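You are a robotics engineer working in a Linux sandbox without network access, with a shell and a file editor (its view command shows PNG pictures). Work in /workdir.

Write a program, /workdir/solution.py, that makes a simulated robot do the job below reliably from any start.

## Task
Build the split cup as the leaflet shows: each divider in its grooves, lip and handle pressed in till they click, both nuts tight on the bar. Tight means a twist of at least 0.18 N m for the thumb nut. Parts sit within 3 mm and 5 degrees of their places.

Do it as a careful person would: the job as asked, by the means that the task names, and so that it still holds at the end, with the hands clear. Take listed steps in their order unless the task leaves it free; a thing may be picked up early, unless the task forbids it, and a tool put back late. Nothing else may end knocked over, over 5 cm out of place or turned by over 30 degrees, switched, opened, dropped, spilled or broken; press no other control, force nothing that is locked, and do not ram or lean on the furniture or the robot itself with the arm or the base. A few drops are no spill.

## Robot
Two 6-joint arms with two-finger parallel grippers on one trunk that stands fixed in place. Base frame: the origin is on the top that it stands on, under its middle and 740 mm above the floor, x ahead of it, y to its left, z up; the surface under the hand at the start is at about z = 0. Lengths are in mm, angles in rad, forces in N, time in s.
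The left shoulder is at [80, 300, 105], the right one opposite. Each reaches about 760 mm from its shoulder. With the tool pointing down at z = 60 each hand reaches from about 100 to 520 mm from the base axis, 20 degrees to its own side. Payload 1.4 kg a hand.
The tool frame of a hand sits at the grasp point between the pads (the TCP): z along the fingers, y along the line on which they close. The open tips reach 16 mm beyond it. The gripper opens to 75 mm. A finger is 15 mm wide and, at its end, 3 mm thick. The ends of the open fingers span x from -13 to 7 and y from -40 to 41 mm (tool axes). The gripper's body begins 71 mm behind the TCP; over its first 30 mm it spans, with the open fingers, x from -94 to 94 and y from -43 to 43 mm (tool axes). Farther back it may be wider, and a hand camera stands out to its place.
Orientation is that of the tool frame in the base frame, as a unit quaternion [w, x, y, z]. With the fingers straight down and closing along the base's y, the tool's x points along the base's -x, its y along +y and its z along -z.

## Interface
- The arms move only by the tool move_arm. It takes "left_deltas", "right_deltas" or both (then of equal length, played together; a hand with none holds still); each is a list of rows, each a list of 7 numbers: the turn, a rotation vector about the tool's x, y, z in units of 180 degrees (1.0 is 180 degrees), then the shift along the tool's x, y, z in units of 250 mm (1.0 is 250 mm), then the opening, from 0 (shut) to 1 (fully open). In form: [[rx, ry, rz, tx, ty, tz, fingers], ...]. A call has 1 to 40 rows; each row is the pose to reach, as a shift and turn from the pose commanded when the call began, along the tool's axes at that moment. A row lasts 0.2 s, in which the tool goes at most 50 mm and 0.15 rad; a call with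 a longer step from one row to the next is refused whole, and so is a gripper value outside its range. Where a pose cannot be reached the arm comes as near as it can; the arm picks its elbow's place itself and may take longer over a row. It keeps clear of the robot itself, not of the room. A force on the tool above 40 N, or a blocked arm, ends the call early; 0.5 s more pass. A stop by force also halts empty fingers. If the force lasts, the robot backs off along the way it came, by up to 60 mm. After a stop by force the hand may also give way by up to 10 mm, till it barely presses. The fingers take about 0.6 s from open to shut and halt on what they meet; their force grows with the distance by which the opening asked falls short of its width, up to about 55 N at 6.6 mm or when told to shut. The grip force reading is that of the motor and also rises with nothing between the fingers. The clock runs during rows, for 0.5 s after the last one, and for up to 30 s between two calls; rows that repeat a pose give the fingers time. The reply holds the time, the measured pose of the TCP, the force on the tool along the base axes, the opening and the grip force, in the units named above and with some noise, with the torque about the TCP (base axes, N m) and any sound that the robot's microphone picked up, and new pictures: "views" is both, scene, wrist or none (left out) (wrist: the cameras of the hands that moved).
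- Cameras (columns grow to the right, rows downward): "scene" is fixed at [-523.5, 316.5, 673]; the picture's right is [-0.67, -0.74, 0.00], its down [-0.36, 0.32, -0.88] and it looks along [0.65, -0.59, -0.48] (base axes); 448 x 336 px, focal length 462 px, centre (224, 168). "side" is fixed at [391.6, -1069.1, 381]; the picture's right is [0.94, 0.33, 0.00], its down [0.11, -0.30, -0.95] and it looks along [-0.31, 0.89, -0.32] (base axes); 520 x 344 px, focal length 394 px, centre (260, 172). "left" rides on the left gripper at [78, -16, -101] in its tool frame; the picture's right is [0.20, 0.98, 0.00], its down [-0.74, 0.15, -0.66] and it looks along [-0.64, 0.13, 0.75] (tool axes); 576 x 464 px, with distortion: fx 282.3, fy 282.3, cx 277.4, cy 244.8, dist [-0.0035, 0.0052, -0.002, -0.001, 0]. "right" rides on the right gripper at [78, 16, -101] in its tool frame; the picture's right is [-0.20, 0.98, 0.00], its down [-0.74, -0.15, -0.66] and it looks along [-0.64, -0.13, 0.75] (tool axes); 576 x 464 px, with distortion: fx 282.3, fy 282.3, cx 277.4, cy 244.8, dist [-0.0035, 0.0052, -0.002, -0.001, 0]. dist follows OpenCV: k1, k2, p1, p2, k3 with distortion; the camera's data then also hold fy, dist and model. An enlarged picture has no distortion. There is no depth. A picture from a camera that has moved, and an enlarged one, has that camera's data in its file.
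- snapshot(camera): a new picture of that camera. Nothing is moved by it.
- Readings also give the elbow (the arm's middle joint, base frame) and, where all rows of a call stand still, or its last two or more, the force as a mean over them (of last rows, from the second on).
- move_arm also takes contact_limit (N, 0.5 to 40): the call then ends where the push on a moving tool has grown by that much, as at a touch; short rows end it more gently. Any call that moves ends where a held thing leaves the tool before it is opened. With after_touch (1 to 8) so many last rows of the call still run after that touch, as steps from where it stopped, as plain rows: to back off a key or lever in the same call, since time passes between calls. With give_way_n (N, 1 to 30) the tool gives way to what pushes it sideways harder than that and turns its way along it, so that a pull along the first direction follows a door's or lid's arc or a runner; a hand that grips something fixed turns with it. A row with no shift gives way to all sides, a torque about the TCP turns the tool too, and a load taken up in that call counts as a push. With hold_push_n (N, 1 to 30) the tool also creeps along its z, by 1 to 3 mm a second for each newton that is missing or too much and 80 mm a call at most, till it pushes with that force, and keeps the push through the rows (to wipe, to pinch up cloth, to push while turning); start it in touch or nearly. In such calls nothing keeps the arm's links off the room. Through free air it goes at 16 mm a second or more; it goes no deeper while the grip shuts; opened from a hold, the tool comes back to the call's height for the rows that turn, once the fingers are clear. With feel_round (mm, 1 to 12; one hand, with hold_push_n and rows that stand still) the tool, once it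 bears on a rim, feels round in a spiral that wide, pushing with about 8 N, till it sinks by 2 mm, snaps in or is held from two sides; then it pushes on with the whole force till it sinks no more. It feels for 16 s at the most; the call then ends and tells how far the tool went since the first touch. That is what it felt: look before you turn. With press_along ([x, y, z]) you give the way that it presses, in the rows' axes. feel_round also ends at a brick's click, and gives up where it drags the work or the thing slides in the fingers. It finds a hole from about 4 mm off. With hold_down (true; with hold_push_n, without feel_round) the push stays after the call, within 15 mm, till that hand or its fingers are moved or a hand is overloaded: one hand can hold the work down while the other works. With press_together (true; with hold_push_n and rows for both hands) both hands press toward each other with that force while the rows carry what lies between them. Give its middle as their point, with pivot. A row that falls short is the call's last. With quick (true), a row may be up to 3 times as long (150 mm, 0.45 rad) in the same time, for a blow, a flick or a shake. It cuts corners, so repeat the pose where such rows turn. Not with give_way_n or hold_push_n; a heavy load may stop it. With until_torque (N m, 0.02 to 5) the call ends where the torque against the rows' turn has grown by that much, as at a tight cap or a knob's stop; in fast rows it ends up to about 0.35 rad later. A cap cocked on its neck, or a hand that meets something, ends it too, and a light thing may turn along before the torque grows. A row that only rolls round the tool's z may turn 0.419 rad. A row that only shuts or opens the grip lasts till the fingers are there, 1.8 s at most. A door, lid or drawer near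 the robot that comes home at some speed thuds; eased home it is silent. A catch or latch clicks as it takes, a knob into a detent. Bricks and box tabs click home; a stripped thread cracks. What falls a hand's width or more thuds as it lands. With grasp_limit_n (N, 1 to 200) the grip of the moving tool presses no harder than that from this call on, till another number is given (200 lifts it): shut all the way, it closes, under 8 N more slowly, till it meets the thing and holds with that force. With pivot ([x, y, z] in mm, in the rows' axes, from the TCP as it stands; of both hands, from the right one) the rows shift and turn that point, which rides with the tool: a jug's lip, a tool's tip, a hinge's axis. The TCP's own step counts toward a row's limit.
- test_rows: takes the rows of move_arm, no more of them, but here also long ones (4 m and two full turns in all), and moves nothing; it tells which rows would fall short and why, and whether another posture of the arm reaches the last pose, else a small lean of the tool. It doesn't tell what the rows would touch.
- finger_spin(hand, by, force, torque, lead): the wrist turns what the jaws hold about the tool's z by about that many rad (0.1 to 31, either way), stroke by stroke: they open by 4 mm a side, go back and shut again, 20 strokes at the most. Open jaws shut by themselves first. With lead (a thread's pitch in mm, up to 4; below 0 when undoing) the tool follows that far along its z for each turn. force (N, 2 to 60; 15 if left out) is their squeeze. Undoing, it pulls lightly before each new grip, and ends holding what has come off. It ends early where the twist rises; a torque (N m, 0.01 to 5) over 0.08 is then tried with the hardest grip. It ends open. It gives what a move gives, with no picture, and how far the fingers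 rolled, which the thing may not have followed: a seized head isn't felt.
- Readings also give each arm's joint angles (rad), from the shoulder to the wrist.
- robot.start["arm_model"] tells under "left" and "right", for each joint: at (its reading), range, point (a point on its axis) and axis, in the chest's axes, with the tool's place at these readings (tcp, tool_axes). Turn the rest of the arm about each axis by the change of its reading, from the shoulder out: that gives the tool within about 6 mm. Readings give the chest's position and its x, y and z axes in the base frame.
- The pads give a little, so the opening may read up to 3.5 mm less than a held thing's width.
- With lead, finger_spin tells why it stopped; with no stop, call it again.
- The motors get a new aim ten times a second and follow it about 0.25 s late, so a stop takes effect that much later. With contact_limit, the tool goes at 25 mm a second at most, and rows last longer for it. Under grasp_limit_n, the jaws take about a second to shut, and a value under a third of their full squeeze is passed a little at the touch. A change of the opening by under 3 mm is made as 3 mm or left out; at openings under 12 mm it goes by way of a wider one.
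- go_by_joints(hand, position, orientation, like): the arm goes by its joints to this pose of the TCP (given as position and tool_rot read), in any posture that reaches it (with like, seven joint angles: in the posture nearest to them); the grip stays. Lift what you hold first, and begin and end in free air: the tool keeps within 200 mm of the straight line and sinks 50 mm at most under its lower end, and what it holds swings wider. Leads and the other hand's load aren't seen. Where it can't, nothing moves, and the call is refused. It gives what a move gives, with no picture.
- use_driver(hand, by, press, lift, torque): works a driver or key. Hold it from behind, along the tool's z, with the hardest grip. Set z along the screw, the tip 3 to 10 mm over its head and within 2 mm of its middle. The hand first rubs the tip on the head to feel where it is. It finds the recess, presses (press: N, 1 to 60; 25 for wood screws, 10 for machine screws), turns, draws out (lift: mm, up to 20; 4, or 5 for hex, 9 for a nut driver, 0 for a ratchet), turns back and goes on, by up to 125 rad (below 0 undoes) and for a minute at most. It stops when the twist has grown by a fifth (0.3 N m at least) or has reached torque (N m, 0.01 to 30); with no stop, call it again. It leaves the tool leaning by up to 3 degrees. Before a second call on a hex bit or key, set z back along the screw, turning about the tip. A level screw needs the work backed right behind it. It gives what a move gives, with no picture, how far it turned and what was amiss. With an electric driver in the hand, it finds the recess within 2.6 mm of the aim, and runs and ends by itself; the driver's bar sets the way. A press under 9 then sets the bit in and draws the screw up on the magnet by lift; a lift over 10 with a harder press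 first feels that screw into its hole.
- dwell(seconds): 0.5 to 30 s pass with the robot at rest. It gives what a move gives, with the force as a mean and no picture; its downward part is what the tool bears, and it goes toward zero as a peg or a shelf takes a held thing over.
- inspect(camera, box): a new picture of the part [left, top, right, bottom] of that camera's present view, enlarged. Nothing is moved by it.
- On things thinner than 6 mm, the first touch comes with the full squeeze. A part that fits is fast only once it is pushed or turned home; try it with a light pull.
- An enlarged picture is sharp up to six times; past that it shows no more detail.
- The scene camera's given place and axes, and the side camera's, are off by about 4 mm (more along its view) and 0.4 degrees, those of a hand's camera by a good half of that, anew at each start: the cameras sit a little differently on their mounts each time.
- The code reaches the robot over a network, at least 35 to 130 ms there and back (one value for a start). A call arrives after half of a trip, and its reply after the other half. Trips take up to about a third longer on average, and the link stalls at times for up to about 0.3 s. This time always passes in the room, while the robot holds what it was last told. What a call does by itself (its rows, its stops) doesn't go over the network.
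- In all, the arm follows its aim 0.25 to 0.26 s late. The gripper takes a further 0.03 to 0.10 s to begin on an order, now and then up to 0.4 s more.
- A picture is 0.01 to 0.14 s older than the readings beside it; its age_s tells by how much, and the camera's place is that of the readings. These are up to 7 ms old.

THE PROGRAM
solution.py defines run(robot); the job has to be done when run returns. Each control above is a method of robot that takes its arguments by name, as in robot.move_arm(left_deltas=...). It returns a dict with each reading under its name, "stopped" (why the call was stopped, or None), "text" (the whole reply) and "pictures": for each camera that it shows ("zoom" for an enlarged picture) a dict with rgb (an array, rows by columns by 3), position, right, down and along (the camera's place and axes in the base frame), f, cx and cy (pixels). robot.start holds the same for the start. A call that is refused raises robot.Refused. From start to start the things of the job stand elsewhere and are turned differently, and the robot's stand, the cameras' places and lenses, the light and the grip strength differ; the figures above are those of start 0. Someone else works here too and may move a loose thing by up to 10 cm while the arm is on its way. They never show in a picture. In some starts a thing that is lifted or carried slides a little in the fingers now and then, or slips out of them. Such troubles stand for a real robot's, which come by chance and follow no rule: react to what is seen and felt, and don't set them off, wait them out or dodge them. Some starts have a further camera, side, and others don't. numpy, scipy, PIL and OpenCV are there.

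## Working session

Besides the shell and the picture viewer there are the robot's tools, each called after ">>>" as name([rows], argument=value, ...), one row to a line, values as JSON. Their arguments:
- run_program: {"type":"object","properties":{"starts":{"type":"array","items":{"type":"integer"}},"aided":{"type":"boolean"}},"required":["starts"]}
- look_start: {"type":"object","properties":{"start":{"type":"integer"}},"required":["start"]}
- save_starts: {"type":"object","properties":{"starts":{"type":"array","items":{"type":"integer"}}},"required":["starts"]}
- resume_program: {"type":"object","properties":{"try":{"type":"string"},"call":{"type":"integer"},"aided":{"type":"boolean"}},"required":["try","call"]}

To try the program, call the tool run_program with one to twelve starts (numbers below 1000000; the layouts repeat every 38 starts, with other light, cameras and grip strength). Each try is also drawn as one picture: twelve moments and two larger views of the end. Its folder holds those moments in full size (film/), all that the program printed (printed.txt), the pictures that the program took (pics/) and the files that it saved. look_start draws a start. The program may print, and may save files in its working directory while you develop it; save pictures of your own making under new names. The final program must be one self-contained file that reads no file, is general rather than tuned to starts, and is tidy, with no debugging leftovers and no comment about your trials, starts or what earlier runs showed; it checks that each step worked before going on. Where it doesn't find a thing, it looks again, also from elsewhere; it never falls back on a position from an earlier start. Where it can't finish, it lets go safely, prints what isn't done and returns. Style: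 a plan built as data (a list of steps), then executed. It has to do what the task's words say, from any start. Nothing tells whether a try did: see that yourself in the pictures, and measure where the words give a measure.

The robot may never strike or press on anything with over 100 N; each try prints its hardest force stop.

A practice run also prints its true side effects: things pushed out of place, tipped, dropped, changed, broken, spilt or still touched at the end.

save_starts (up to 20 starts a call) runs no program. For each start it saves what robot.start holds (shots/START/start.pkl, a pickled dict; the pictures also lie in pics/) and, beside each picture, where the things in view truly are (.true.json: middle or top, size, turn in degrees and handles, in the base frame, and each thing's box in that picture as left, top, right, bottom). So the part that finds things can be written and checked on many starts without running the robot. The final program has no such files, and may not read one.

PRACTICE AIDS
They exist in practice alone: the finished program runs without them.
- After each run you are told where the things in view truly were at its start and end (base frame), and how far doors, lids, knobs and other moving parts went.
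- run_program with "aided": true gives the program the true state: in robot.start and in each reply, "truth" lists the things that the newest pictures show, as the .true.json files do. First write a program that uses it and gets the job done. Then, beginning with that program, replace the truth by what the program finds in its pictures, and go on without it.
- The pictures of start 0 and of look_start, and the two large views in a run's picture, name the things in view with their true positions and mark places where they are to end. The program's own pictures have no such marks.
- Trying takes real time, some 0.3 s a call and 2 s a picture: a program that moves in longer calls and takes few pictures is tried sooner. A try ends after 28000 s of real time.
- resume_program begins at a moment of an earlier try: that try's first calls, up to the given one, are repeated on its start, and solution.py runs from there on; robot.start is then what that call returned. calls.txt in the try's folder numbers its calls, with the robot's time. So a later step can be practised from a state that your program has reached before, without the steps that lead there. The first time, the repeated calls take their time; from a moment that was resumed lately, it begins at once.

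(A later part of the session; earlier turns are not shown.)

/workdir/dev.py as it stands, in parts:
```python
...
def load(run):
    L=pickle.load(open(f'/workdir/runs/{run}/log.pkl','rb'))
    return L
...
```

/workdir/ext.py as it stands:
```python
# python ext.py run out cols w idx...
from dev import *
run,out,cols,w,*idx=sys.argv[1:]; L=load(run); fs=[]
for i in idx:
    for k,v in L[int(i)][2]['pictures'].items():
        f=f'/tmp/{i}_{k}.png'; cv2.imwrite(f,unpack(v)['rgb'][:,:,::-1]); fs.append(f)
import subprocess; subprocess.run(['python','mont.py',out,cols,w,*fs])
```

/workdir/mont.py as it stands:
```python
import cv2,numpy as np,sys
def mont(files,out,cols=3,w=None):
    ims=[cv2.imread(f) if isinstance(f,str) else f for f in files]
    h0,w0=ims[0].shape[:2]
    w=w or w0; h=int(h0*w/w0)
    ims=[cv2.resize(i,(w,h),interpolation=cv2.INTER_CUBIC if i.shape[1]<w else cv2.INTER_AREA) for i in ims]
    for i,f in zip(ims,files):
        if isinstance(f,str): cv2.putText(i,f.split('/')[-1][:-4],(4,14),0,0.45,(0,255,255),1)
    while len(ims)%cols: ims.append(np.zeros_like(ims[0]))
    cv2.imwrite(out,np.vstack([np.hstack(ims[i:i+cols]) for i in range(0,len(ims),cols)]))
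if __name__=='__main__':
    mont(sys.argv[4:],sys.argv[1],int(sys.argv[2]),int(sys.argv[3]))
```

```bash
cd /workdir && cat src/geo.py src/chain.py src/shapes.py src/models.py src/calibration.py
```

```text
from dataclasses import dataclass, replace
from functools import lru_cache
from itertools import product

import cv2
import numpy as np
from scipy.optimize import least_squares, linear_sum_assignment
from scipy.spatial import ConvexHull
from scipy.spatial.transform import Rotation


# ---------------------------------------------------------------- poses (4 x 4, mm)

def turn_matrix(vector):
    return cv2.Rodrigues(np.asarray(vector, float))[0]


def turn_vector(matrix):
    return Rotation.from_matrix(matrix[:3, :3]).as_rotvec()


def pose(shift=(0, 0, 0), axes=None):
    result = np.eye(4)
    result[:3, 3] = shift
    if axes is not None:
        result[:3, :3] = axes[:3, :3]
    return result


def shifted(x=0.0, y=0.0, z=0.0):
    return pose((x, y, z))


def turned(x=0.0, y=0.0, z=0.0):
    """A turn about the origin, as a rotation vector in degrees."""
    return pose(axes=turn_matrix(np.radians([x, y, z])))


def inverse(place):
    return pose(-place[:3, :3].T @ place[:3, 3], place[:3, :3].T)


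def apply(place, points):
    return np.asarray(points, float) @ place[:3, :3].T + place[:3, 3]


def nudge(twist):
    """The pose for a shift (mm) and a rotation vector (rad)."""
    return pose(twist[:3], turn_matrix(twist[3:]))


def twist_of(place):
    return np.r_[place[:3, 3], turn_vector(place)]


def unit(vector):
    vector = np.asarray(vector, float)
    return vector / (np.linalg.norm(vector, axis=-1, keepdims=True) + 1e-12)


def squared_up(axes):
    """The rotation nearest to a matrix of rounded axes."""
    left, _, right = np.linalg.svd(axes)
    return left @ right


def gap_between(here, there):
    """Shift and rotation vector from one pose to another, along the axes both are given in."""
    return np.r_[there[:3, 3] - here[:3, 3], turn_vector(there[:3, :3] @ here[:3, :3].T)]


def swung(place, pivot, vector):
    """A pose turned about a point by a rotation vector (rad)."""
    return pose(pivot, turn_matrix(vector)) @ pose(-np.asarray(pivot)) @ place


def between(here, there, share):
    gap = gap_between(here, there) * share
    return pose(here[:3, 3] + gap[:3], turn_matrix(gap[3:]) @ here[:3, :3])


def heading_of(place):
    """Where a pose's x axis points, seen from above (degrees)."""
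    return np.degrees(np.arctan2(place[1, 0], place[0, 0]))
from geo import *

# ---------------------------------------------------------------- kinematics

MOVING_JOINTS = [0, 1, 3, 4, 5, 6]
WRIST_PITCH = 3
LIMIT_MARGIN = 0.015
DOWN = pose(axes=np.diag([-1.0, 1.0, -1.0]))


def pointing_down(point, heading):
    """The tool upright at a point, its camera looking along the heading (degrees)."""
    return pose(point) @ turned(z=heading) @ DOWN


class Chain:
    """The right arm as its own model describes it. Joints may come as one set or as many."""

    def __init__(self, start):
        model = start["arm_model"]["right"]
        chest = np.round(start["chest position"])
        self.zero = np.array(model["at"])[MOVING_JOINTS]
        self.low, self.high = np.array(model["range"])[MOVING_JOINTS].T
        self.points = np.array(model["point"])[MOVING_JOINTS] + chest
        self.axes = unit(np.array(model["axis"])[MOVING_JOINTS])
        self.home = pose(model["tcp"] + chest, squared_up(np.array(model["tool_axes"]).T))
        self.foot = self.points[0] * [1, 1, 0]
        self.screws = np.zeros((6, 4, 4))
        self.screws[:, :3, :3] = np.cross(np.eye(3), self.axes[:, None])
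        self.screws[:, :3, 3] = np.cross(self.points, self.axes)

    def links(self, joints):
        change = (np.asarray(joints) - self.zero)[..., None, None]
        links = np.eye(4) + np.sin(change) * self.screws + (1 - np.cos(change)) * (self.screws @ self.screws)
        for i in range(1, 6):
            links[..., i, :, :] = links[..., i - 1, :, :] @ links[..., i, :, :]
        return links

    def tool(self, joints):
        return self.links(joints)[..., -1, :, :] @ self.home

    def skeleton(self, joints):
        """A point on each joint's axis, the axes, and the tool's pose."""
        links = self.links(joints)
        points = (links[..., :3, :3] @ self.points[..., None])[..., 0] + links[..., :3, 3]
        axes = (links[..., :3, :3] @ self.axes[..., None])[..., 0]
        return points, axes, links[..., -1, :, :] @ self.home

    def jacobian(self, joints, pivot=(0, 0, 0)):
        points, axes, tool = self.skeleton(joints)
        return np.hstack([np.cross(axes, apply(tool, pivot) - points), axes]).T

    def weight_torques(self, joints):
        """Roughly what each joint bears of the arm's own weight (N m)."""
        points, axes, tool = self.skeleton(joints)
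        ends = np.concatenate([points[..., 1:, :], tool[..., None, :3, 3]], axis=-2)
        levers = (points + ends)[..., None, :, :] / 2 - points[..., :, None, :]
        borne = np.triu(np.ones((6, 6))) * [0, 14, 10, 4.5, 4, 7]
        moments = np.cross((levers * borne[..., None]).sum(-2), [0, 0, -1e-3])
        return (moments * axes).sum(-1)

    def solve(self, target, near, forward=None, pivot=(0, 0, 0), most_pitch=np.inf):
        """Joints near the given ones that give the pose, or None.

        Where the wrist would bend by more than most_pitch, the tool leans about the pivot instead.
        """
        forward = forward or self.tool
        joints = np.array(near, float)
        for _ in range(60):
            gap = gap_between(forward(joints) @ pose(pivot), target @ pose(pivot))
            jacobian, room = self.jacobian(joints, pivot), most_pitch - joints[WRIST_PITCH]
            step = np.linalg.lstsq(jacobian, gap, rcond=None)[0]
            if step[WRIST_PITCH] > room:
                gap -= jacobian[:, WRIST_PITCH] * room
                jacobian[:3, WRIST_PITCH] = 0
                step = np.linalg.lstsq(jacobian, gap, rcond=None)[0]
                step[WRIST_PITCH] = room
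            joints += step * 0.4 / max(0.4, np.abs(step).max())
            if np.abs(step).max() < 1e-4:
                return joints
        return None

    def posture_for(self, target):
        """A first guess at the joints for a pose, with the elbow up."""
        bearing = np.radians(self.bearing(target[:3, 3]))
        roll = bearing - np.arctan2(-target[0, 1], target[1, 1])
        return np.array([bearing, 0.2, 1.7, 1.2, np.pi / 2, (roll + np.pi) % (2 * np.pi) - np.pi])

    def allows(self, joints, margin=LIMIT_MARGIN):
        return joints is not None and bool(np.all((joints > self.low + margin) & (joints < self.high - margin)))

    def bearing(self, point):
        return np.degrees(np.arctan2(point[1] - self.foot[1], point[0] - self.foot[0]))

    def reach(self, point):
        return np.linalg.norm((np.asarray(point) - self.foot)[..., :2], axis=-1)

    def around(self, bearing, reach, height):
        return self.foot + apply(turned(z=bearing), (reach, 0, height))
from geo import *

# ---------------------------------------------------------------- shapes, as their edges


def box(x0, x1, y0, y1, z0, z1):
    return np.array([[x, y, z] for x in (x0, x1) for y in (y0, y1) for z in (z0, z1)], float)


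def rounded_box(x0, x1, y0, y1, z0, z1, radius):
    core = box(x0 + radius, x1 - radius, y0 + radius, y1 - radius, z0 + radius, z1 - radius)
    outward = np.sign(core - core.mean(0)) * radius
    return np.vstack([core + outward * np.roll([1, 0.36, 0.36], k) for k in range(3)])


def peg(half_x, half_y, height, taper):
    """An upright box on the origin whose foot narrows by the taper's x and y over its z."""
    x, y = half_x - taper[0], half_y - taper[1]
    return np.vstack([box(-half_x, half_x, -half_y, half_y, taper[2], height), rectangle(-x, x, -y, y, 0)[:4]])


def prism(outline, x0, x1):
    return np.array([[x, y, z] for x in (x0, x1) for y, z in outline], float)


def ring(radius, z, x=0.0, y=0.0, corners=24, lobe=0.0):
    angle = np.linspace(0, 2 * np.pi, corners + 1)
    radius = radius * (1 + lobe * np.cos(12 * angle))
    return np.c_[x + radius * np.cos(angle), y + radius * np.sin(angle), np.full(corners + 1, z)]


def rectangle(x0, x1, y0, y1, z):
    return np.array([[x0, y0, z], [x1, y0, z], [x1, y1, z], [x0, y1, z], [x0, y0, z]], float)


class Shape:
    """Points along the edges of a rigid thing, and the convex solids that may hide them.

    Sharp solids show their creases and outline, smooth ones their outline only, and blocks
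    just hide. Wires are lines that show wherever nothing is in front of them.
    """

    def __init__(self, sharp=(), smooth=(), blocks=(), wires=(), spacing=2.0):
        self.pieces = (sharp, smooth, blocks, wires)
        solids = [*sharp, *smooth, *blocks]
        self.corners = np.vstack([*solids, *wires])
        self.volumes = []
        edges = [(a, b, np.zeros(3), np.zeros(3), True) for wire in wires for a, b in zip(wire, wire[1:])]
        for index, corners in enumerate(solids):
            hull = ConvexHull(corners)
            distinct = np.unique(hull.equations.round(4), axis=0, return_index=True)[1]
            middle = corners.mean(0)
            self.volumes.append((hull.equations[distinct], middle, np.linalg.norm(corners - middle, axis=1).max()))
            if index < len(sharp) + len(smooth):
                edges += self.hull_edges(hull, index < len(sharp))
        samples = []
        for a, b, left, right, crease in edges:
            count = max(round(np.linalg.norm(b - a) / spacing + 0.2), 4 if crease and left.any() else 0)
            samples += [[*(a + (b - a) * (k + 0.5) / count), *unit(b - a), *left, *right, crease] for k in range(count)]
        samples = np.array(samples).reshape(-1, 13)
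        self.points, self.directions, self.left, self.right = np.split(samples[:, :12], 4, axis=1)
        self.crease = samples[:, 12] > 0
        self.middle = (self.points if len(samples) else self.corners).mean(0)

    @staticmethod
    def hull_edges(hull, sharp):
        normals, edges = hull.equations[:, :3], []
        for face, (triangle, neighbours) in enumerate(zip(hull.simplices, hull.neighbors)):
            for corner, other in enumerate(neighbours):
                bend = normals[face] @ normals[other]
                if other > face and bend < 0.9999:
                    a, b = hull.points[np.delete(triangle, corner)]
                    edges.append((a, b, normals[face], normals[other], sharp and bend < 0.8))
        return edges

    def hides(self, eye, points, margin=-0.03):
        """Which points have one of the solids, grown by the margin, between them and the eye."""
        hidden, rays = np.zeros(len(points), bool), points - eye
        directions = unit(rays)
        for planes, middle, radius in self.volumes:
            offset = middle - eye
            passing = offset @ offset - (directions @ offset) ** 2 < (radius + 2 * max(margin, 0)) ** 2
            near = np.flatnonzero(passing & ~hidden)
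            if len(near):
                slope = rays[near] @ planes[:, :3].T
                slope[np.abs(slope) < 1e-9] = 1e-9
                crossing = (margin - planes[:, :3] @ eye - planes[:, 3]) / slope
                enters = np.where(slope < 0, crossing, 0).max(1).clip(0)
                hidden[near] = enters < np.where(slope > 0, crossing, 1).min(1).clip(None, 1)
        return hidden

    def distance(self, points):
        """About how far points lie outside the solids; below zero inside."""
        return np.min([(points @ planes[:, :3].T + planes[:, 3]).max(1) for planes, _, _ in self.volumes], axis=0)

    def seen_from(self, eye):
        toward = eye - self.points
        left, right = (toward * self.left).sum(1), (toward * self.right).sum(1)
        showing = np.flatnonzero((left * right < 0) | ((left >= 0) & self.crease))
        return showing[~self.hides(eye, self.points[showing])]


def assembled(placed):
    """One shape from pairs of a shape and its place."""
    return Shape(*([apply(place, piece) for shape, place in placed for piece in shape.pieces[kind]] for kind in range(4)))
from shapes import *

# ---------------------------------------------------------------- the hand and the things of the job

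TIP = 16.5
CAMERA_MOUNT = pose((76.47, 15.91, -99.84), turn_matrix((-0.5148, -0.6328, 1.6895)))

RIM, FLOOR, GROOVE_PITCH = 76.3, 10.3, 19.0
STUD_X, STUD_TOP, POST_TOP = 69.2, 112.6, 92.3
DIVIDER_SHOULDER, DIVIDER_TOP = 66.0, 82.0
BOARD_TOP, RAIL_TOP = 6.0, 30.0
RACK_SLOTS = (-80, -40, 0, 40, 80)
BAR_HEIGHT, NUT_HEIGHT = 12.0, 15.0


def on_both_fingers(points, opening):
    return [(np.array(points, float) + [0, opening / 2, 0]) * [1, side, 1] for side in (1, -1)]


def finger_outline(opening):
    """The fingers' outline as the hand's camera sees it."""
    outer = [(3.5, 18, -35.8), (3.26, 7.54, -10.5), (2.95, 2.84, 16.2), (3.2, 1.6, 16.5), (2.68, 0, 16.5)]
    inner = [(-8.3, 0, 16.55), (-25.4, 0, -4.8), (-55.7, 2.7, -35.8)] if opening > 45 else []
    return Shape(wires=on_both_fingers(outer + inner, opening), spacing=1.0)


@lru_cache(maxsize=None)
def hand_shape(opening, with_camera=False):
    levels = [(TIP, 3, -8.5, 3), (-10.5, 3.5, -31, 7.6), (-36, 4, -56, 18.5), (-71, 5, -92, 27)]
    corners = [(x, y, z) for z, front, back, thick in levels for x in (front, back) for y in (0, thick)]
    fingers = [piece for first in (0, 4, 8) for piece in on_both_fingers(corners[first:first + 8], opening)]
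    return Shape(blocks=[*fingers, box(-94, 8, -45, 45, -180, -68), *[box(8, 98, -12, 42, -125, -82)] * with_camera])


def cup_shape():
    angles = np.linspace(0, 2 * np.pi, 25)
    wall = [np.array([(r * np.cos(a), r * np.sin(a), z) for z in (BOARD_TOP, RIM)
                      for r, a in ((56.4, a0), (56.4, a1), (58.75, a0), (58.75, (a0 + a1) / 2), (58.75, a1))])
            for a0, a1 in zip(angles - 0.005, angles[1:] + 0.005)]
    sharp = [box(-95, 95, -70, 70, 0, BOARD_TOP), box(-8.4, 8.4, 58, 76, 42.3, 72.1),
             box(-15.5, 15.5, -68.4, -56.6, 46.4, 71.2)]
    smooth, wires = [], [ring(58.8, RIM, corners=96), ring(55.9, RIM, corners=96)]
    blocks = [*wall, np.vstack([ring(57, BOARD_TOP), ring(57, FLOOR)])]
    for side in (1, -1):
        sharp.append(box(side * 58, side * 78.7, -8.8, 8.8, BOARD_TOP, POST_TOP))
        smooth.append(np.vstack([ring(r, z, side * STUD_X, corners=16)
                                 for r, z in ((4, POST_TOP - 1), (4, STUD_TOP - 1), (3, STUD_TOP))]))
        blocks.append(box(side * 66, side * 88, -20, 20, BOARD_TOP, 22))
        for groove in range(-2, 3):
            end = (49.3, 45.5, 33.2)[abs(groove)]
            for x in groove * GROOVE_PITCH + np.array([-4.55, -3.2, 3.2, 4.55]):
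                wires.append(np.array([(x, side * end, RIM), (x, side * np.sqrt(55.9 ** 2 - x * x), RIM)]))
    return Shape(sharp, smooth, blocks, wires)


def rack_shape():
    rails = [box(x + side * 1.4, x + side * 7.8, -25, 25, BOARD_TOP, RAIL_TOP) for x in RACK_SLOTS for side in (1, -1)]
    return Shape([box(-94, 94, -39, 39, 0, BOARD_TOP), *rails])


def stand_shape():
    return Shape([box(-65, 65, -45, 45, 0, BOARD_TOP), box(-46.6, -23.4, -33.7, -10.5, BOARD_TOP, 60.3),
                  box(16.5, 53.5, 0, 16, BOARD_TOP, 43)])


def divider_shape(half_width):
    tab = [(15, DIVIDER_SHOULDER - 1), (15, DIVIDER_TOP - 3), (12, DIVIDER_TOP)]
    return Shape([peg(1.25, half_width, DIVIDER_SHOULDER, (0.6, 3, 6)),
                  prism(tab + [(-y, z) for y, z in tab], -1.25, 1.25)], spacing=1.5)


def lip_shape():
    wall = [(8, 27), (8, 42.4), (-24, 42.4), (-28.1, 33.4), (-5, 26.8)]
    floor = [(8, 27), (8, 29.1), (-28.1, 33.6), (-28.1, 33.4), (-5, 26.8)]
    return Shape([prism(wall, 18, 20.5), prism(wall, -20.5, -18), prism(floor, -18.5, 18.5),
                  peg(12, 2, 27.5, (2, 1.2, 4))], spacing=1.2)


def handle_shape():
    return Shape([peg(5, 5, 27, (1.5, 1.5, 4))], spacing=1.2,
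                 smooth=[rounded_box(-7.8, 7.8, -7.8, 51.7, 25.7, 39.9, 2.9),
                         rounded_box(-7.8, 7.8, 38, 51.7, -22, 39, 2.9)])


def bar_shape():
    holes = [ring(4.85, BAR_HEIGHT, y=side * STUD_X) for side in (1, -1)]
    return Shape([box(-10.85, 10.85, -82.8, 82.8, 0, BAR_HEIGHT)], wires=holes, spacing=1.5)


def nut_shape():
    head, hub = np.vstack([ring(14.2, 5), ring(14.2, NUT_HEIGHT - 0.8)]), np.vstack([ring(10, 0), ring(10, 5)])
    rims = [ring(14.8, z, corners=96, lobe=0.034) for z in (5.3, NUT_HEIGHT - 0.8)]
    return Shape(blocks=[head, hub], wires=[*rims, ring(4.3, NUT_HEIGHT)], spacing=1.0)


TRUNK = Shape(smooth=[np.vstack([ring(48, 0), ring(48, 45), ring(30, 95, -5)]),
                      np.vstack([ring(20, 60), ring(20, 400, -90)])], spacing=8)
SHOULDER = Shape(smooth=[np.vstack([ring(66, 0), ring(66, 350)])], spacing=8)
CUP, RACK, STAND = cup_shape(), rack_shape(), stand_shape()
LIP, HANDLE, BAR, NUT = lip_shape(), handle_shape(), bar_shape(), nut_shape()
WIDE, MEDIUM, NARROW = divider_shape(55.3), divider_shape(51.4), divider_shape(39.2)
FULL_RACK = Shape(RACK.pieces[0], blocks=[box(x - 3, x + 3, -half, half, BOARD_TOP, BOARD_TOP + top) for x in RACK_SLOTS
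                                          for half, top in ((56, DIVIDER_SHOULDER), (16, DIVIDER_TOP))])
LIP_IN_STAND = shifted(35.06, 8.5, 18.4) @ turned(x=2)
HANDLE_IN_STAND = shifted(-35, -22.9, 35.2) @ turned(x=-3.06)
FULL_STAND = assembled([(STAND, np.eye(4)), (LIP, LIP_IN_STAND), (HANDLE, HANDLE_IN_STAND)])
from chain import *
from vision import *

# ---------------------------------------------------------------- where the hand truly is


class Calibration:
    """How the true hand differs from its readings, learnt from sightings of things that stand still.

    Its world has the table's top at z = 0 and otherwise follows the base frame.
    """

    # Joint offsets, sag per N m, shift and tilt of the arm's foot, shift and tilt of the hand.
    SPREAD = np.r_[np.radians([0.01, 2.5, 2.5, 2.5, 2.5, 2.5]), np.radians([0.001, 0.2, 0.2, 0.5, 0.5, 0.001]),
                   0.01, 0.01, 8, np.radians([1.5, 1.5, 0.01]), 1, 1, 1, np.radians([0.3, 0.3, 0.3])]

    def __init__(self, chain):
        self.chain = chain
        self.mount = CAMERA_MOUNT
        self.errors = np.zeros(len(self.SPREAD))
        self.spots = {}
        self.sightings = []

    def hand(self, joints, errors=None):
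        errors = (self.errors if errors is None else errors) * self.SPREAD
        true_joints = joints + errors[:6] + errors[6:12] * self.chain.weight_torques(joints)
        foot = pose(self.chain.foot)
        return foot @ nudge(errors[12:18]) @ inverse(foot) @ self.chain.tool(true_joints) @ nudge(errors[18:])

    def posed(self, view):
        view.hand = self.hand(view.joints)
        view.camera = view.hand @ self.mount
        return view

    def place(self, name):
        return self.upright(self.spots[name])

    @staticmethod
    def upright(spot):
        return shifted(spot[0], spot[1]) @ turned(z=spot[2])

    def learn_mount(self, view, best_so_far=0.0):
        """Find the camera's place on the hand from the outline of the fingers. Tells how well it fits."""
        own = View(view.pictures, view.joints, view.opening, np.eye(4), CAMERA_MOUNT, own_fingers_hide=False)
        match = own.locate(finger_outline(view.opening), np.eye(4), (4, 3, 4, 0.25, 0.25, 0.25), reach=8, tries=8)
        if match.quality > best_so_far:
            self.mount = inverse(match.place) @ CAMERA_MOUNT
        return max(match.quality, best_so_far)

    def forget(self, name):
        """A thing has been moved. Its sightings so far still tell of the arm, but not of its place."""
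        former = (name, len(self.spots))
        self.spots[former] = self.spots.pop(name)
        self.sightings = [(former if seen == name else seen, *rest) for seen, *rest in self.sightings]

    def learn(self, name, shape, view, place):
        self.spots.setdefault(name, np.r_[place[:2, 3], heading_of(place)])
        self.sightings.append((name, view.joints, inverse(view.camera) @ place @ pose(shape.middle), pose(shape.middle)))
        names, joints, seen, middles = zip(*self.sightings)
        which = [list(self.spots).index(name) for name in names]
        joints, seen, count = np.array(joints), self.mount @ np.array(seen), len(self.errors)

        def misfit(values):
            found = self.hand(joints, values[:count]) @ seen
            known = np.array([self.upright(spot) for spot in values[count:].reshape(-1, 3)])[which] @ middles
            turns = Rotation.from_matrix(found[:, :3, :3] @ known[:, :3, :3].transpose(0, 2, 1)).as_rotvec()
            gaps = np.c_[(found - known)[:, :3, 3] / 0.6, np.degrees(turns) / 0.25]
            gaps *= (1 + (gaps ** 2).sum(1, keepdims=True) / 16) ** -0.3
            return np.r_[gaps.ravel(), values[:count]]

        values = least_squares(misfit, np.r_[self.errors, np.ravel(list(self.spots.values()))], max_nfev=25, ftol=1e-4).x
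        self.errors = values[:count]
        self.spots = dict(zip(self.spots, values[count:].reshape(-1, 3)))
```

```bash
cd /workdir && cat dev_head.py ov.py dev.py ed.py st.py; grep -n "STEP\|TROUBLE\|SLID\|held handle" runs/024_start11/debug.txt | tail -60
```

```text
import pickle as _pk, time as _tm, traceback as _tb
class _Rec:
    def __init__(s,robot):
        s._r=robot; s.start=robot.start; s.Refused=robot.Refused; s.log=[('start',{},s._slim(robot.start))]
    def _slim(s,r):
        r=dict(r); r['pictures']={k:dict(v,rgb=cv2.imencode('.png',v['rgb'])[1].tobytes()) for k,v in (r.get('pictures') or {}).items()}
        return r
    def __getattr__(s,name):
        def call(**kw):
            try: r=getattr(s._r,name)(**kw)
            except s.Refused as e:
                s.log.append((name,kw,{'refused':str(e)})); raise
            s.log.append((name,kw,s._slim(r))); return r
        return call
_REC=None; _OUT=None
def dbg(*a):
    with np.printoptions(precision=2,suppress=True,linewidth=250):
        print(f'[{len(_REC.log)-1 if _REC else 0}]',*[round(float(x),2) if isinstance(x,(float,np.floating)) else x for x in a],file=_OUT,flush=True)
_run=run
def run(robot):
    global _REC,_OUT
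    _OUT=open('debug.txt','w')
    _REC=_Rec(robot); t=_tm.process_time()
    try: _run(_REC)
    except Exception: print(_tb.format_exc())
    finally:
        print('cpu',round(_tm.process_time()-t),'calls',len(_REC.log),'pictures',sum(len(e[2].get('pictures',())) for e in _REC.log))
        _pk.dump(_REC.log,open('log.pkl','wb'))
def g6(a,b):
    g=gap_between(a,b); return np.r_[g[:3],np.degrees(g[3:])]
def ext(arm,point,zoom=4,cam=None):
    P=arm.robot.start['pictures']; cam=cam or ('side' if 'side' in P else 'scene'); p=P[cam]; v=np.array(point)-p['position']; d=v@p['along']
    H,W=p['rgb'].shape[:2]; a,b=W/zoom/2,H/zoom/2
    u=np.clip(p['cx']+p['f']*(v@p['right'])/d,a,W-a); w=np.clip(p['cy']+p['f']*(v@p['down'])/d,b,H-b)
    arm.robot.inspect(camera=cam,box=[float(u-a),float(w-b),float(u+a),float(w+b)]); dbg('ext picture')
def t6(a,b): return twist_of(inverse(a)@b)*[1,1,1,57.3,57.3,57.3]
_SAVED=[]
def _wrap(cls,name):
    f=getattr(cls,name)
    def g(self,view,what,*a,**k):
        shape=FIXTURES[what] if isinstance(what,str) else what.kind.shape
        get=lambda:self.frames[what] if isinstance(what,str) else self.place(what)
        names={id(v):n for n,v in globals().items() if isinstance(v,Shape)}
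        rec=dict(call=len(_REC.log)-1,n=len(view.pictures),fn=name,shape=names[id(shape)],before=get(),hand=view.hand,camera=view.camera,opening=view.opening,blockers=[(names[id(s)],p) for s,p in self.things(what)])
        _SAVED.append(rec)
        try: return f(self,view,what,*a,**k)
        finally: rec['after']=rec['camera']@inverse(view.camera)@get(); _pk.dump(_SAVED,open('fits.pkl','wb'))
    setattr(cls,name,g)
for _n in ('sight_fixture','sight_resting','sight_held'): _wrap(Bench,_n)
def truth(*names):
    for e in _REC.log[::-1]:
        if e[2].get('truth'): return [(t['name'][-4:],*t['centre'],t['yaw']) for t in e[2]['truth'] if any(t['name'].endswith(n) for n in names) and t['centre'][2]>30]
def trouble_pictures(bench):
    p=bench.arm.pose[:3,3]*[1,1,0]+[0,0,60]; bench.arm.robot.snapshot(camera='right'); ext(bench.arm,p,3)
# python ov.py run call[:fn] ...   overlays of recorded fits
from dev import *
ims=[]
for a in sys.argv[1:]:
    if '_start' in a: F=fits(a); continue
    c,*fn=a.split(':')
    f=[f for f in F if f['call']==int(c) and (not fn or fn[0] in f['fn'])][0]; v=f['mk']()
    k=len(v.pictures)-1 if f['fn']=='sight_fixture' else 0
    im=draw(v,[(f['sh'],f['after'])],k,1,f['bl'],.6); cv2.putText(im,a,(5,15),0,.5,(0,255,255)); ims.append(cv2.resize(im,(480,387),interpolation=cv2.INTER_AREA))
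while len(ims)>3 and len(ims)%3: ims.append(ims[0]*0)
cv2.imwrite('pics/a.png',np.vstack([np.hstack(ims[i:i+3]) for i in range(0,len(ims),3)]))
import sys,pickle,time,glob; sys.path.insert(0,'/workdir/src')
from calibration import *
from mont import mont
np.set_printoptions(precision=2,suppress=True,linewidth=220)
def load(run):
    L=pickle.load(open(f'/workdir/runs/{run}/log.pkl','rb'))
    return L
def unpack(v): return dict(v,rgb=cv2.imdecode(np.frombuffer(v['rgb'],np.uint8),1))
def readq(ch,r):
    t=r['right_tool_rot']; return ch.solve(pose(r['right_position'],Rotation.from_quat(t[1:]+t[:1]).as_matrix()),np.array(r['right_joint angles'])[MOVING_JOINTS])
def views(run):
    L=load(run); ch=Chain(L[0][2]); V={}
    for i,(n,kw,r) in enumerate(L):
        if 'right_position' in r: last=r
        for k in ('right','zoom'):
            if k in r.get('pictures',{}): V[i]=View([Picture(unpack(r['pictures'][k]))],readq(ch,last),last['right_opening'])
    return ch,V,L
def draw(view,items,k=0,scale=2,blockers=(),gamma=1):
    pic=view.pictures[k]; im=cv2.resize(cv2.LUT(pic.rgb[:,:,::-1],(255*(np.arange(256)/255)**gamma).astype(np.uint8)),None,fx=scale,fy=scale,interpolation=cv2.INTER_CUBIC)
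    for j,(shape,place) in enumerate(items):
        c,px,n=view.drawn(shape,place,view.showing(shape,place,[*blockers,*items[:j],*items[j+1:]]),pic)
        for p in (px+.5)*scale-.5: cv2.circle(im,tuple((p*16).astype(int).tolist()),18,[(255,0,255),(0,255,0),(0,255,255),(255,0,0)][j%4],-1,cv2.LINE_AA,4)
    return im
def g6(a,b):
    g=gap_between(a,b); return np.r_[g[:3],np.degrees(g[3:])]
def prep(run):
    ch,V,L=views(run); cal=Calibration(ch); cal.learn_mount(V[sorted(V)[1]])
    for v in V.values(): v.hand=np.eye(4); v.camera=cal.mount
    return V
def t6(a,b): return twist_of(inverse(a)@b)*[1,1,1,57.3,57.3,57.3]
def fits(run):
    import models; L=load(run); F=pickle.load(open(f'/workdir/runs/{run}/fits.pkl','rb'))
    for f in F:
        f['mk']=lambda f=f:View([Picture(unpack(list(L[i][2]['pictures'].values())[0])) for i in range(f['call']-f['n']+1,f['call']+1)],None,f['opening'],f['hand'],f['camera'])
        f['sh']=getattr(models,f['shape']); f['bl']=[(getattr(models,n),p) for n,p in f['blockers']]
    return F
def sub(f,*pairs):
    p=f if '/' in f or f.endswith('.py') else f'/workdir/src/{f}.py'; t=open(p).read()
    for a,b in zip(pairs[::2],pairs[1::2]):
        assert t.count(a)>=1,(f,a)
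        t=t.replace(a,b)
    open(p,'w').write(t)
def cut(f,start,end,new):
    p=f'/workdir/src/{f}.py'; t=open(p).read(); a=t.index(start); b=t.index(end,a+1) if end else len(t)
    open(p,'w').write(t[:a]+new+t[b:])
# python st.py NNN : short account of each try of a run
import sys,glob,re
for d in sorted(glob.glob(f'/workdir/runs/{sys.argv[1]}_start*')):
    T=open(d+'/debug.txt').read().splitlines(); print('==',d.split('/')[-1])
    for i,l in enumerate(T):
        if 'STEP' in l: step=l.split('STEP')[1]
        if 'SLID' in l: print(T[i-1][:150])
        if 'TROUBLE' in l: print('   <',T[i-1][:130]); print(l[:90],'|',step)
        if '>>' in l and 'heard' in l and 'snap' not in l: print(l[:100])
    q={}
    for l in T:
        m=re.match(r'\[\d+\] +(held|resting|fixture) (?:\w+ )?([a-z]+) ([\d.]+)',l)
        if m: q.setdefault(m[1][0]+'.'+m[2][:4],[]).append(float(m[3]))
    print('   minq',' '.join(f'{k}={min(v)}' for k,v in q.items() if min(v)<.75),'| entered',sum('entered' in l for l in T),'| snap at',[T[i+1].split()[2] for i,l in enumerate(T) if 'snap' in l],'| nuts',[(T[i-1].split()[2],re.findall(r'([-\d.]+) *\]',T[i-1])[1]) for i,l in enumerate(T) if 'STEP' in l and 'NUT' in T[i-1]],'twist',max([float(l.split()[3]) for l in T if ' turn ' in l] or [0]))
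1:[0] STEP find the cup 0
10:[41] STEP find the dividers 0
16:[48] STEP slide in the wide divider 0
40:[108] STEP slide in the first medium divider 0
64:[164] STEP slide in the second medium divider 0
88:[222] STEP slide in the first narrow divider 0
112:[283] STEP slide in the second narrow divider 0
140:[353] STEP find the lip and the handle 0
143:[360] STEP click in the lip 0
155:[401]   SLID
171:[419] STEP click in the handle 0
178:[443]   held handle 0.95 [-0.12  0.04 -0.13  0.01  0.03 -0.23] slid 0.81 [-0.    0.23 -1.32  2.29 -0.    0.  ]
179:[455]   held handle 0.33 [ 0.15 -0.34 -0.17 -0.07 -0.1   0.02] slid 0.52 [-0.01  1.29 -8.66 -3.31 -0.02 -0.03]
180:[455] TROUBLE the handle isn't seen between the fingers
182:[457] STEP click in the handle 1
183:[470]   held handle 0.34 [ 0.25 -0.23  0.07 -0.1  -0.09  0.01] slid 0.53 [ 0.03  0.59 -6.12 -0.7  -0.02  0.01]
184:[470] TROUBLE the handle isn't seen between the fingers
186:[472] STEP click in the handle 2
187:[486]   held handle 0.43 [ 0.22  0.02  0.11 -0.06 -0.1   0.04] slid 0.53 [ 0.01 -0.73 -1.79  3.6  -0.01 -0.  ]
188:[486] TROUBLE the handle isn't seen between the fingers
190:[488] STEP click in the handle 3
191:[501]   held handle 0.31 [ 0.25 -0.06  0.14 -0.12 -0.05  0.12] slid 0.56 [-0.01  2.89 -9.62 -1.87 -0.01 -0.01]
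192:[501] TROUBLE the handle isn't seen between the fingers
194:[503] STEP click in the handle 4
195:[517]   held handle 0.41 [ 0.22 -0.36 -0.3   0.07 -0.11  0.03] slid 0.53 [-0.    8.2   8.    5.86 -0.   -0.  ]
196:[517] TROUBLE the handle isn't seen between the fingers
198:[519] STEP click in the handle 5
199:[532]   held handle 0.35 [ 0.19 -0.43 -0.41  0.07 -0.04  0.06] slid 0.56 [-0.03  1.76 -8.12 -1.8  -0.01 -0.04]
200:[532] TROUBLE the handle isn't seen between the fingers
202:[534] STEP free the hand 0
203:[536] STEP put back what is in hand 0
204:[548]   held handle 0.43 [ 0.24 -0.08  0.06 -0.06 -0.15  0.04] slid 0.53 [-0.   -2.24 -1.93  0.91 -0.01 -0.01]
205:[548] TROUBLE the handle isn't seen between the fingers
207:[550] STEP put back what is in hand 1
208:[564]   held handle 0.43 [ 0.18  0.05  0.04  0.05 -0.1   0.04] slid 0.52 [ 0.04 -2.39 -3.04 -0.91 -0.02  0.01]
209:[564] TROUBLE the handle isn't seen between the fingers
211:[566] STEP put back what is in hand 2
212:[580]   held handle 0.43 [ 0.15 -0.04  0.01 -0.05 -0.08  0.05] slid 0.5 [ 0.    6.99  9.44  6.26 -0.    0.  ]
213:[580] TROUBLE the handle isn't seen between the fingers
215:[582] STEP put back what is in hand 3
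216:[596]   held handle 0.42 [ 0.24 -0.16 -0.01 -0.05 -0.16  0.02] slid 0.51 [-0.   -1.57 -2.01  1.88 -0.01 -0.01]
217:[596] TROUBLE the handle isn't seen between the fingers
219:[598] STEP put back what is in hand 4
220:[612]   held handle 0.43 [ 0.26 -0.13 -0.01 -0.06 -0.14  0.06] slid 0.5 [ 0.   -4.72 -2.75 -4.47 -0.03 -0.01]
221:[612] TROUBLE the handle isn't seen between the fingers
223:[614] STEP put back what is in hand 5
224:[628]   held handle 0.42 [ 0.24  0.06  0.22 -0.12 -0.12  0.05] slid 0.54 [-0.01 -5.29 -2.53 -5.29 -0.02 -0.01]
225:[628] TROUBLE the handle isn't seen between the fingers
227:[630] STEP take the hand clear 0
```

```bash
cd /workdir && python ov.py 024_start11 455:held 470:held
```

```text
(no output)
```

```bash
cd /workdir && python ov.py 024_start11 443:held 455:held 486:held && cp pics/a.png pics/b.png && python ext.py 024_start11 pics/a.png 2 600 456 457; sed -n 171,182p runs/024_start11/debug.txt
```

```text
[419] STEP click in the handle 0
[419]   holds [16.4  17.79] heading 89.82
[429]   fixture stand 0.82 [ 0.15  0.37  0.18 -0.07 -0.06  0.13]
[429]   resting handle 0.92 [ 0.33 -0.55  0.65 -0.28 -1.13 -0.16]
[431]   settle 1 0.96
[441]   settle 8 0.51
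[442]   grip 15.3 [ 0.36  0.01  1.11  0.05 -0.3  -0.02]
[443]   held handle 0.95 [-0.12  0.04 -0.13  0.01  0.03 -0.23] slid 0.81 [-0.    0.23 -1.32  2.29 -0.    0.  ]
[455]   held handle 0.33 [ 0.15 -0.34 -0.17 -0.07 -0.1   0.02] slid 0.52 [-0.01  1.29 -8.66 -3.31 -0.02 -0.03]
[455] TROUBLE the handle isn't seen between the fingers
[457] ext picture
[457] STEP click in the handle 1
```

View /workdir/pics/b.png

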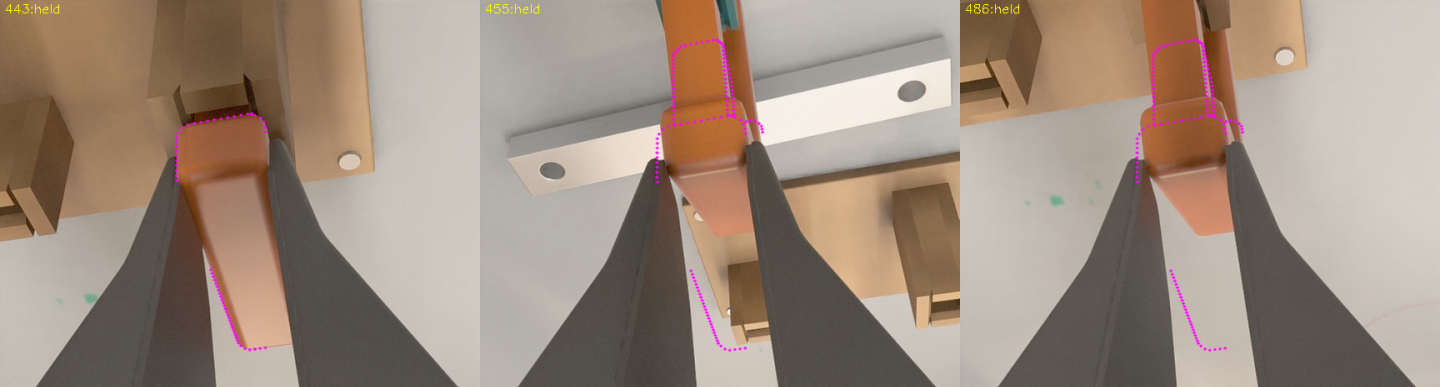

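View /workdir/pics/a.png

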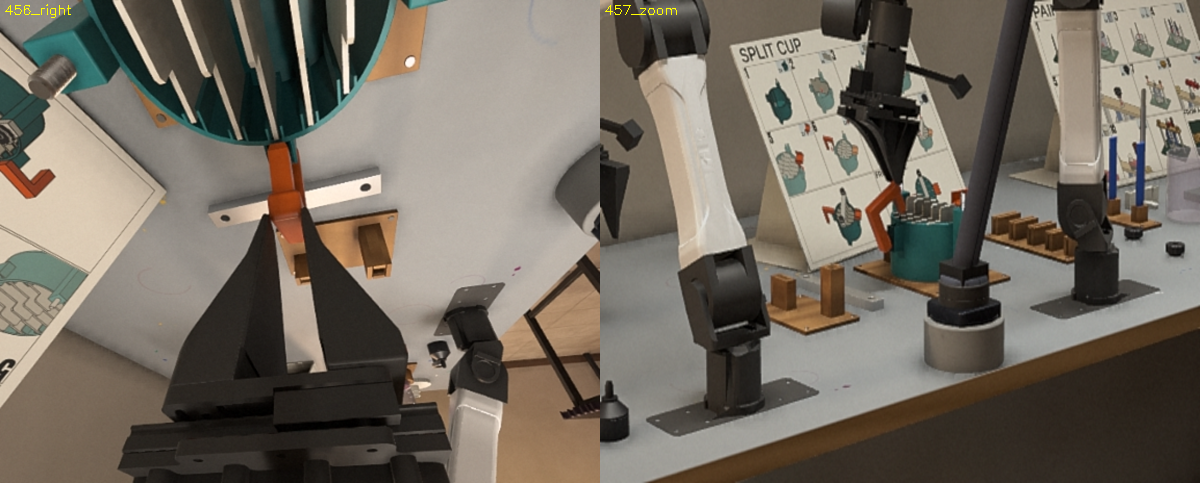

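```bash
cd /workdir && ls runs | tr '\n' ' '; echo; for d in runs/0{1,2}*; do grep -B1 -H "SLID" $d/debug.txt 2>/dev/null | grep held | sed 's/\/debug.txt//; s/runs\///' | awk '{printf "%s %s %s ", $1,$3,$4; for(i=1;i<=NF;i++) if($i=="slid"){for(j=i;j<=NF;j++) printf "%s ",$j}; print ""}'; done; grep -H "thud\|left the\|leaves" runs/*/debug.txt | cut -c1-200
```

```text
002_start1 004_start5 005_start3 006_start3 007_start0 008_start0 008_start1 008_start11 008_start16 008_start2 008_start21 008_start26 008_start27 008_start30 008_start4 008_start6 008_start8 009_start0 010_start0 011_start0 012_start1 013_start1 014_start1 015_start1 016_start1 017_start1 018_start1 019_start1 020_start1 021_start1 022_start0 022_start1 022_start2 022_start21 023_start0 023_start1 023_start3 023_start4 023_start5 023_start6 023_start7 023_start8 024_start10 024_start11 024_start12 024_start13 024_start15 024_start16 024_start17 024_start21 024_start59 024_start9 
017_start1-[78] handle 0.48 slid 0.74 [ 0.18 -0.42 -5.6 -7.3 -0.08 0.1 ] 
022_start1-[609] nut 0.67 slid 0.89 [-0.02 -0.75 -0.2 -4.13 -0.01 -0. ] 
023_start0-[839] nut 0.82 slid 0.93 [-0.06 3.03 -1.77 -0.01 -0.01 0.07] 
023_start6-[881] nut 0.64 slid 0.9 [ 0.03 -1.1 -3.41 -3.92 -0.01 -0.03] 
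023_start8-[827] nut 0.43 slid 0.87 [ 0.04 0.54 -6.64 1.74 -0. -0.05] 
024_start11-[401] lip 0.74 slid 0.87 [ 0.04 1.22 -1.35 1.8 0.02 -0.08] 
024_start16-[503] handle 0.93 slid 0.99 [-0. 0.08 0.6 0.74 -0. 0. ] 
024_start59-[385] lip 0.73 slid 0.83 [-0.05 -0.54 -0.16 -2.93 -0.03 -0.02] 
runs/019_start1/debug.txt:[73]   >> {'stopped': 'stopped in row 6 (right hand): the held thing left the tool; the commanded pose is now the measured one', 'stopped in row 6 (right hand)': 'the held th
```

```bash
cd /workdir && python - <<'E'
from dev import *
L=load('024_start11')
for i in range(441,456):
    n,kw,r=L[i]
    if 'right_position' in r: print(i,n,len(kw.get('right_deltas',[])),r['time'],r['right_position'],r['right_opening'],r['right_grip_force'],r['right_wrist_force'],r.get('heard'))
E
ls runs/024_start11; cat runs/024_start11/printed.txt | head -30; python st.py 024 | cut -c1-220
```

```text
441 move_arm 1 513.9 [228.1, 37.2, 84.9] 26.9 0.0 [-3.3, -4.6, -2.7] None
442 move_arm 3 515.3 [228.5, 37.5, 85.0] 15.3 53.1 [0.9, 3.3, 1.3] None
444 move_arm 6 517.2 [228.0, 34.7, 114.9] 15.0 53.0 [0.9, -0.4, -2.7] None
445 move_arm 9 519.6 [228.7, 31.0, 213.6] 15.0 53.1 [-5.2, -7.9, -10.0] None
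446 move_arm 18 523.8 [293.9, -129.2, 207.8] 15.0 52.8 [-3.4, 0.3, -3.5] None
447 move_arm 3 524.9 [294.6, -128.4, 196.8] 15.0 53.0 [2.2, 0.9, 2.5] None
448 move_arm 3 526.1 [294.9, -128.3, 184.8] 15.0 53.5 [2.6, 2.5, 0.8] None
449 move_arm 3 527.2 [294.8, -128.5, 173.2] 15.0 53.2 [2.1, 0.9, 1.8] None
450 move_arm 3 528.4 [294.6, -128.0, 162.3] 15.0 53.3 [4.4, 2.2, 2.3] None
451 move_arm 3 529.5 [294.1, -128.0, 150.7] 15.0 53.2 [1.1, 0.8, 1.8] None
452 move_arm 3 530.7 [294.4, -127.8, 139.3] 15.0 53.5 [1.1, 0.2, 1.0] None
453 move_arm 3 531.8 [294.4, -127.8, 139.3] 15.0 53.2 [0.8, 1.8, 0.9] None
calls.txt
debug.txt
film
film.png
fits.pkl
log.pkl
pics
printed.txt
solution.py
Trying to click in the handle: the handle isn't seen between the fingers.
Trying to click in the handle: the handle isn't seen between the fingers.
Trying to click in the handle: the handle isn't seen between the fingers.
Trying to click in the handle: the handle isn't seen between the fingers.
Trying to click in the handle: the handle isn't seen between the fingers.
Trying to click in the handle: the handle isn't seen between the fingers.
Trying to put back what is in hand: the handle isn't seen between the fingers.
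Trying to put back what is in hand: the handle isn't seen between the fingers.
Trying to put back what is in hand: the handle isn't seen between the fingers.
Trying to put back what is in hand: the handle isn't seen between the fingers.
Trying to put back what is in hand: the handle isn't seen between the fingers.
Trying to put back what is in hand: the handle isn't seen between the fingers.
Not done: click in the handle; find the bar; lay the bar over the studs; find the first nut; find the second nut; screw the first nut tight; screw the second nut tight.
cpu 33 calls 637 pictures 142
== 024_start10
   minq f.rack=0.74 | entered 10 | snap at ['19', '19'] | nuts [('10', '-0.52'), ('10', '-0.07')] twist 0.6
== 024_start11
[401]   held lip 0.74 [-0.03  1.07 -1.18 -0.04  0.07 -0.3 ] slid 0.87 [ 0.04  1.22 -1.35  1.8   0.02 -0.08]
   < [455]   held handle 0.33 [ 0.15 -0.34 -0.17 -0.07 -0.1   0.02] slid 0.52 [-0.01  1.29 -8.66 -3.31 -0.02 -0.03]
[455] TROUBLE the handle isn't seen between the fingers |  click in the handle 0
   < [470]   held handle 0.34 [ 0.25 -0.23  0.07 -0.1  -0.09  0.01] slid 0.53 [ 0.03  0.59 -6.12 -0.7  -0.02  0.01]
[470] TROUBLE the handle isn't seen between the fingers |  click in the handle 1
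   < [486]   held handle 0.43 [ 0.22  0.02  0.11 -0.06 -0.1   0.04] slid 0.53 [ 0.01 -0.73 -1.79  3.6  -0.01 -0.  ]
[486] TROUBLE the handle isn't seen between the fingers |  click in the handle 2
   < [501]   held handle 0.31 [ 0.25 -0.06  0.14 -0.12 -0.05  0.12] slid 0.56 [-0.01  2.89 -9.62 -1.87 -0.01 -0.01]
[501] TROUBLE the handle isn't seen between the fingers |  click in the handle 3
   < [517]   held handle 0.41 [ 0.22 -0.36 -0.3   0.07 -0.11  0.03] slid 0.53 [-0.    8.2   8.    5.86 -0.   -0.  ]
[517] TROUBLE the handle isn't seen between the fingers |  click in the handle 4
   < [532]   held handle 0.35 [ 0.19 -0.43 -0.41  0.07 -0.04  0.06] slid 0.56 [-0.03  1.76 -8.12 -1.8  -0.01 -0.04]
[532] TROUBLE the handle isn't seen between the fingers |  click in the handle 5
   < [548]   held handle 0.43 [ 0.24 -0.08  0.06 -0.06 -0.15  0.04] slid 0.53 [-0.   -2.24 -1.93  0.91 -0.01 -0.01]
[548] TROUBLE the handle isn't seen between the fingers |  put back what is in hand 0
   < [564]   held handle 0.43 [ 0.18  0.05  0.04  0.05 -0.1   0.04] slid 0.52 [ 0.04 -2.39 -3.04 -0.91 -0.02  0.01]
[564] TROUBLE the handle isn't seen between the fingers |  put back what is in hand 1
   < [580]   held handle 0.43 [ 0.15 -0.04  0.01 -0.05 -0.08  0.05] slid 0.5 [ 0.    6.99  9.44  6.26 -0.    0.  ]
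[580] TROUBLE the handle isn't seen between the fingers |  put back what is in hand 2
   < [596]   held handle 0.42 [ 0.24 -0.16 -0.01 -0.05 -0.16  0.02] slid 0.51 [-0.   -1.57 -2.01  1.88 -0.01 -0.01]
[596] TROUBLE the handle isn't seen between the fingers |  put back what is in hand 3
   < [612]   held handle 0.43 [ 0.26 -0.13 -0.01 -0.06 -0.14  0.06] slid 0.5 [ 0.   -4.72 -2.75 -4.47 -0.03 -0.01]
[612] TROUBLE the handle isn't seen between the fingers |  put back what is in hand 4
   < [628]   held handle 0.42 [ 0.24  0.06  0.22 -0.12 -0.12  0.05] slid 0.54 [-0.01 -5.29 -2.53 -5.29 -0.02 -0.01]
[628] TROUBLE the handle isn't seen between the fingers |  put back what is in hand 5
   minq h.lip=0.74 h.hand=0.31 | entered 6 | snap at ['19'] | nuts [] twist 0
== 024_start12
   minq  | entered 10 | snap at ['19', '19'] | nuts [('10', '-0.7'), ('10', '-0.05')] twist 0.57
== 024_start13
   minq f.rack=0.74 r.divi=0.74 f.cup=0.74 | entered 10 | snap at ['19', '19'] | nuts [('10', '-0.79'), ('10', '-0.14')] twist 0.56
== 024_start15
   minq  | entered 10 | snap at ['19', '14'] | nuts [('10', '-0.28'), ('10', '-0.2')] twist 0.45
== 024_start16
[503]   held handle 0.93 [ 0.09  0.09  0.22  0.15  0.04 -0.09] slid 0.99 [-0.    0.08  0.6   0.74 -0.    0.  ]
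   minq f.rack=0.74 r.divi=0.73 f.cup=0.72 h.hand=0.72 | entered 10 | snap at ['19', '19'] | nuts [('10', '-1.04'), ('10', '0.22')] twist 0.57
== 024_start17
   minq  | entered 10 | snap at ['19', '19'] | nuts [('10', '-0.29'), ('10', '-0.3')] twist 0.58
== 024_start21
   < [506] STEP find the bar 0
[507] TROUBLE a place is out of the arm's reach |  find the bar 0
   < [509] STEP find the bar 1
[512] TROUBLE a place is out of the arm's reach |  find the bar 1
   < [514] STEP find the bar 2
[517] TROUBLE a place is out of the arm's reach |  find the bar 2
   < [519] STEP find the bar 3
[522] TROUBLE a place is out of the arm's reach |  find the bar 3
   < [524] STEP find the bar 4
[527] TROUBLE a place is out of the arm's reach |  find the bar 4
   < [529] STEP find the bar 5
[532] TROUBLE a place is out of the arm's reach |  find the bar 5
   minq r.divi=0.71 h.lip=0.74 h.hand=0.74 | entered 7 | snap at ['19', '19'] | nuts [] twist 0
== 024_start59
[385]   held lip 0.73 [-0.01  0.15 -0.13 -0.05 -0.14 -0.03] slid 0.83 [-0.05 -0.54 -0.16 -2.93 -0.03 -0.02]
   < [475] STEP find the bar 0
[476] TROUBLE a place is out of the arm's reach |  find the bar 0
   < [478] STEP find the bar 1
[481] TROUBLE a place is out of the arm's reach |  find the bar 1
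   < [483] STEP find the bar 2
[486] TROUBLE a place is out of the arm's reach |  find the bar 2
   < [488] STEP find the bar 3
[491] TROUBLE a place is out of the arm's reach |  find the bar 3
   < [493] STEP find the bar 4
[496] TROUBLE a place is out of the arm's reach |  find the bar 4
   < [498] STEP find the bar 5
[501] TROUBLE a place is out of the arm's reach |  find the bar 5
   minq r.divi=0.72 h.lip=0.7 h.hand=0.72 | entered 7 | snap at ['cup', '14'] | nuts [] twist 0
== 024_start9
   < [511]   resting bar 0.32 [ 1.26 -0.7   0.27 -0.91  0.04  0.41]
[511] TROUBLE the bar isn't where it was |  lay the bar over the studs 0
   minq r.bar=0.32 | entered 10 | snap at ['19', '14'] | nuts [('10', '-0.67'), ('10', '-0.01')] twist 0.56
```

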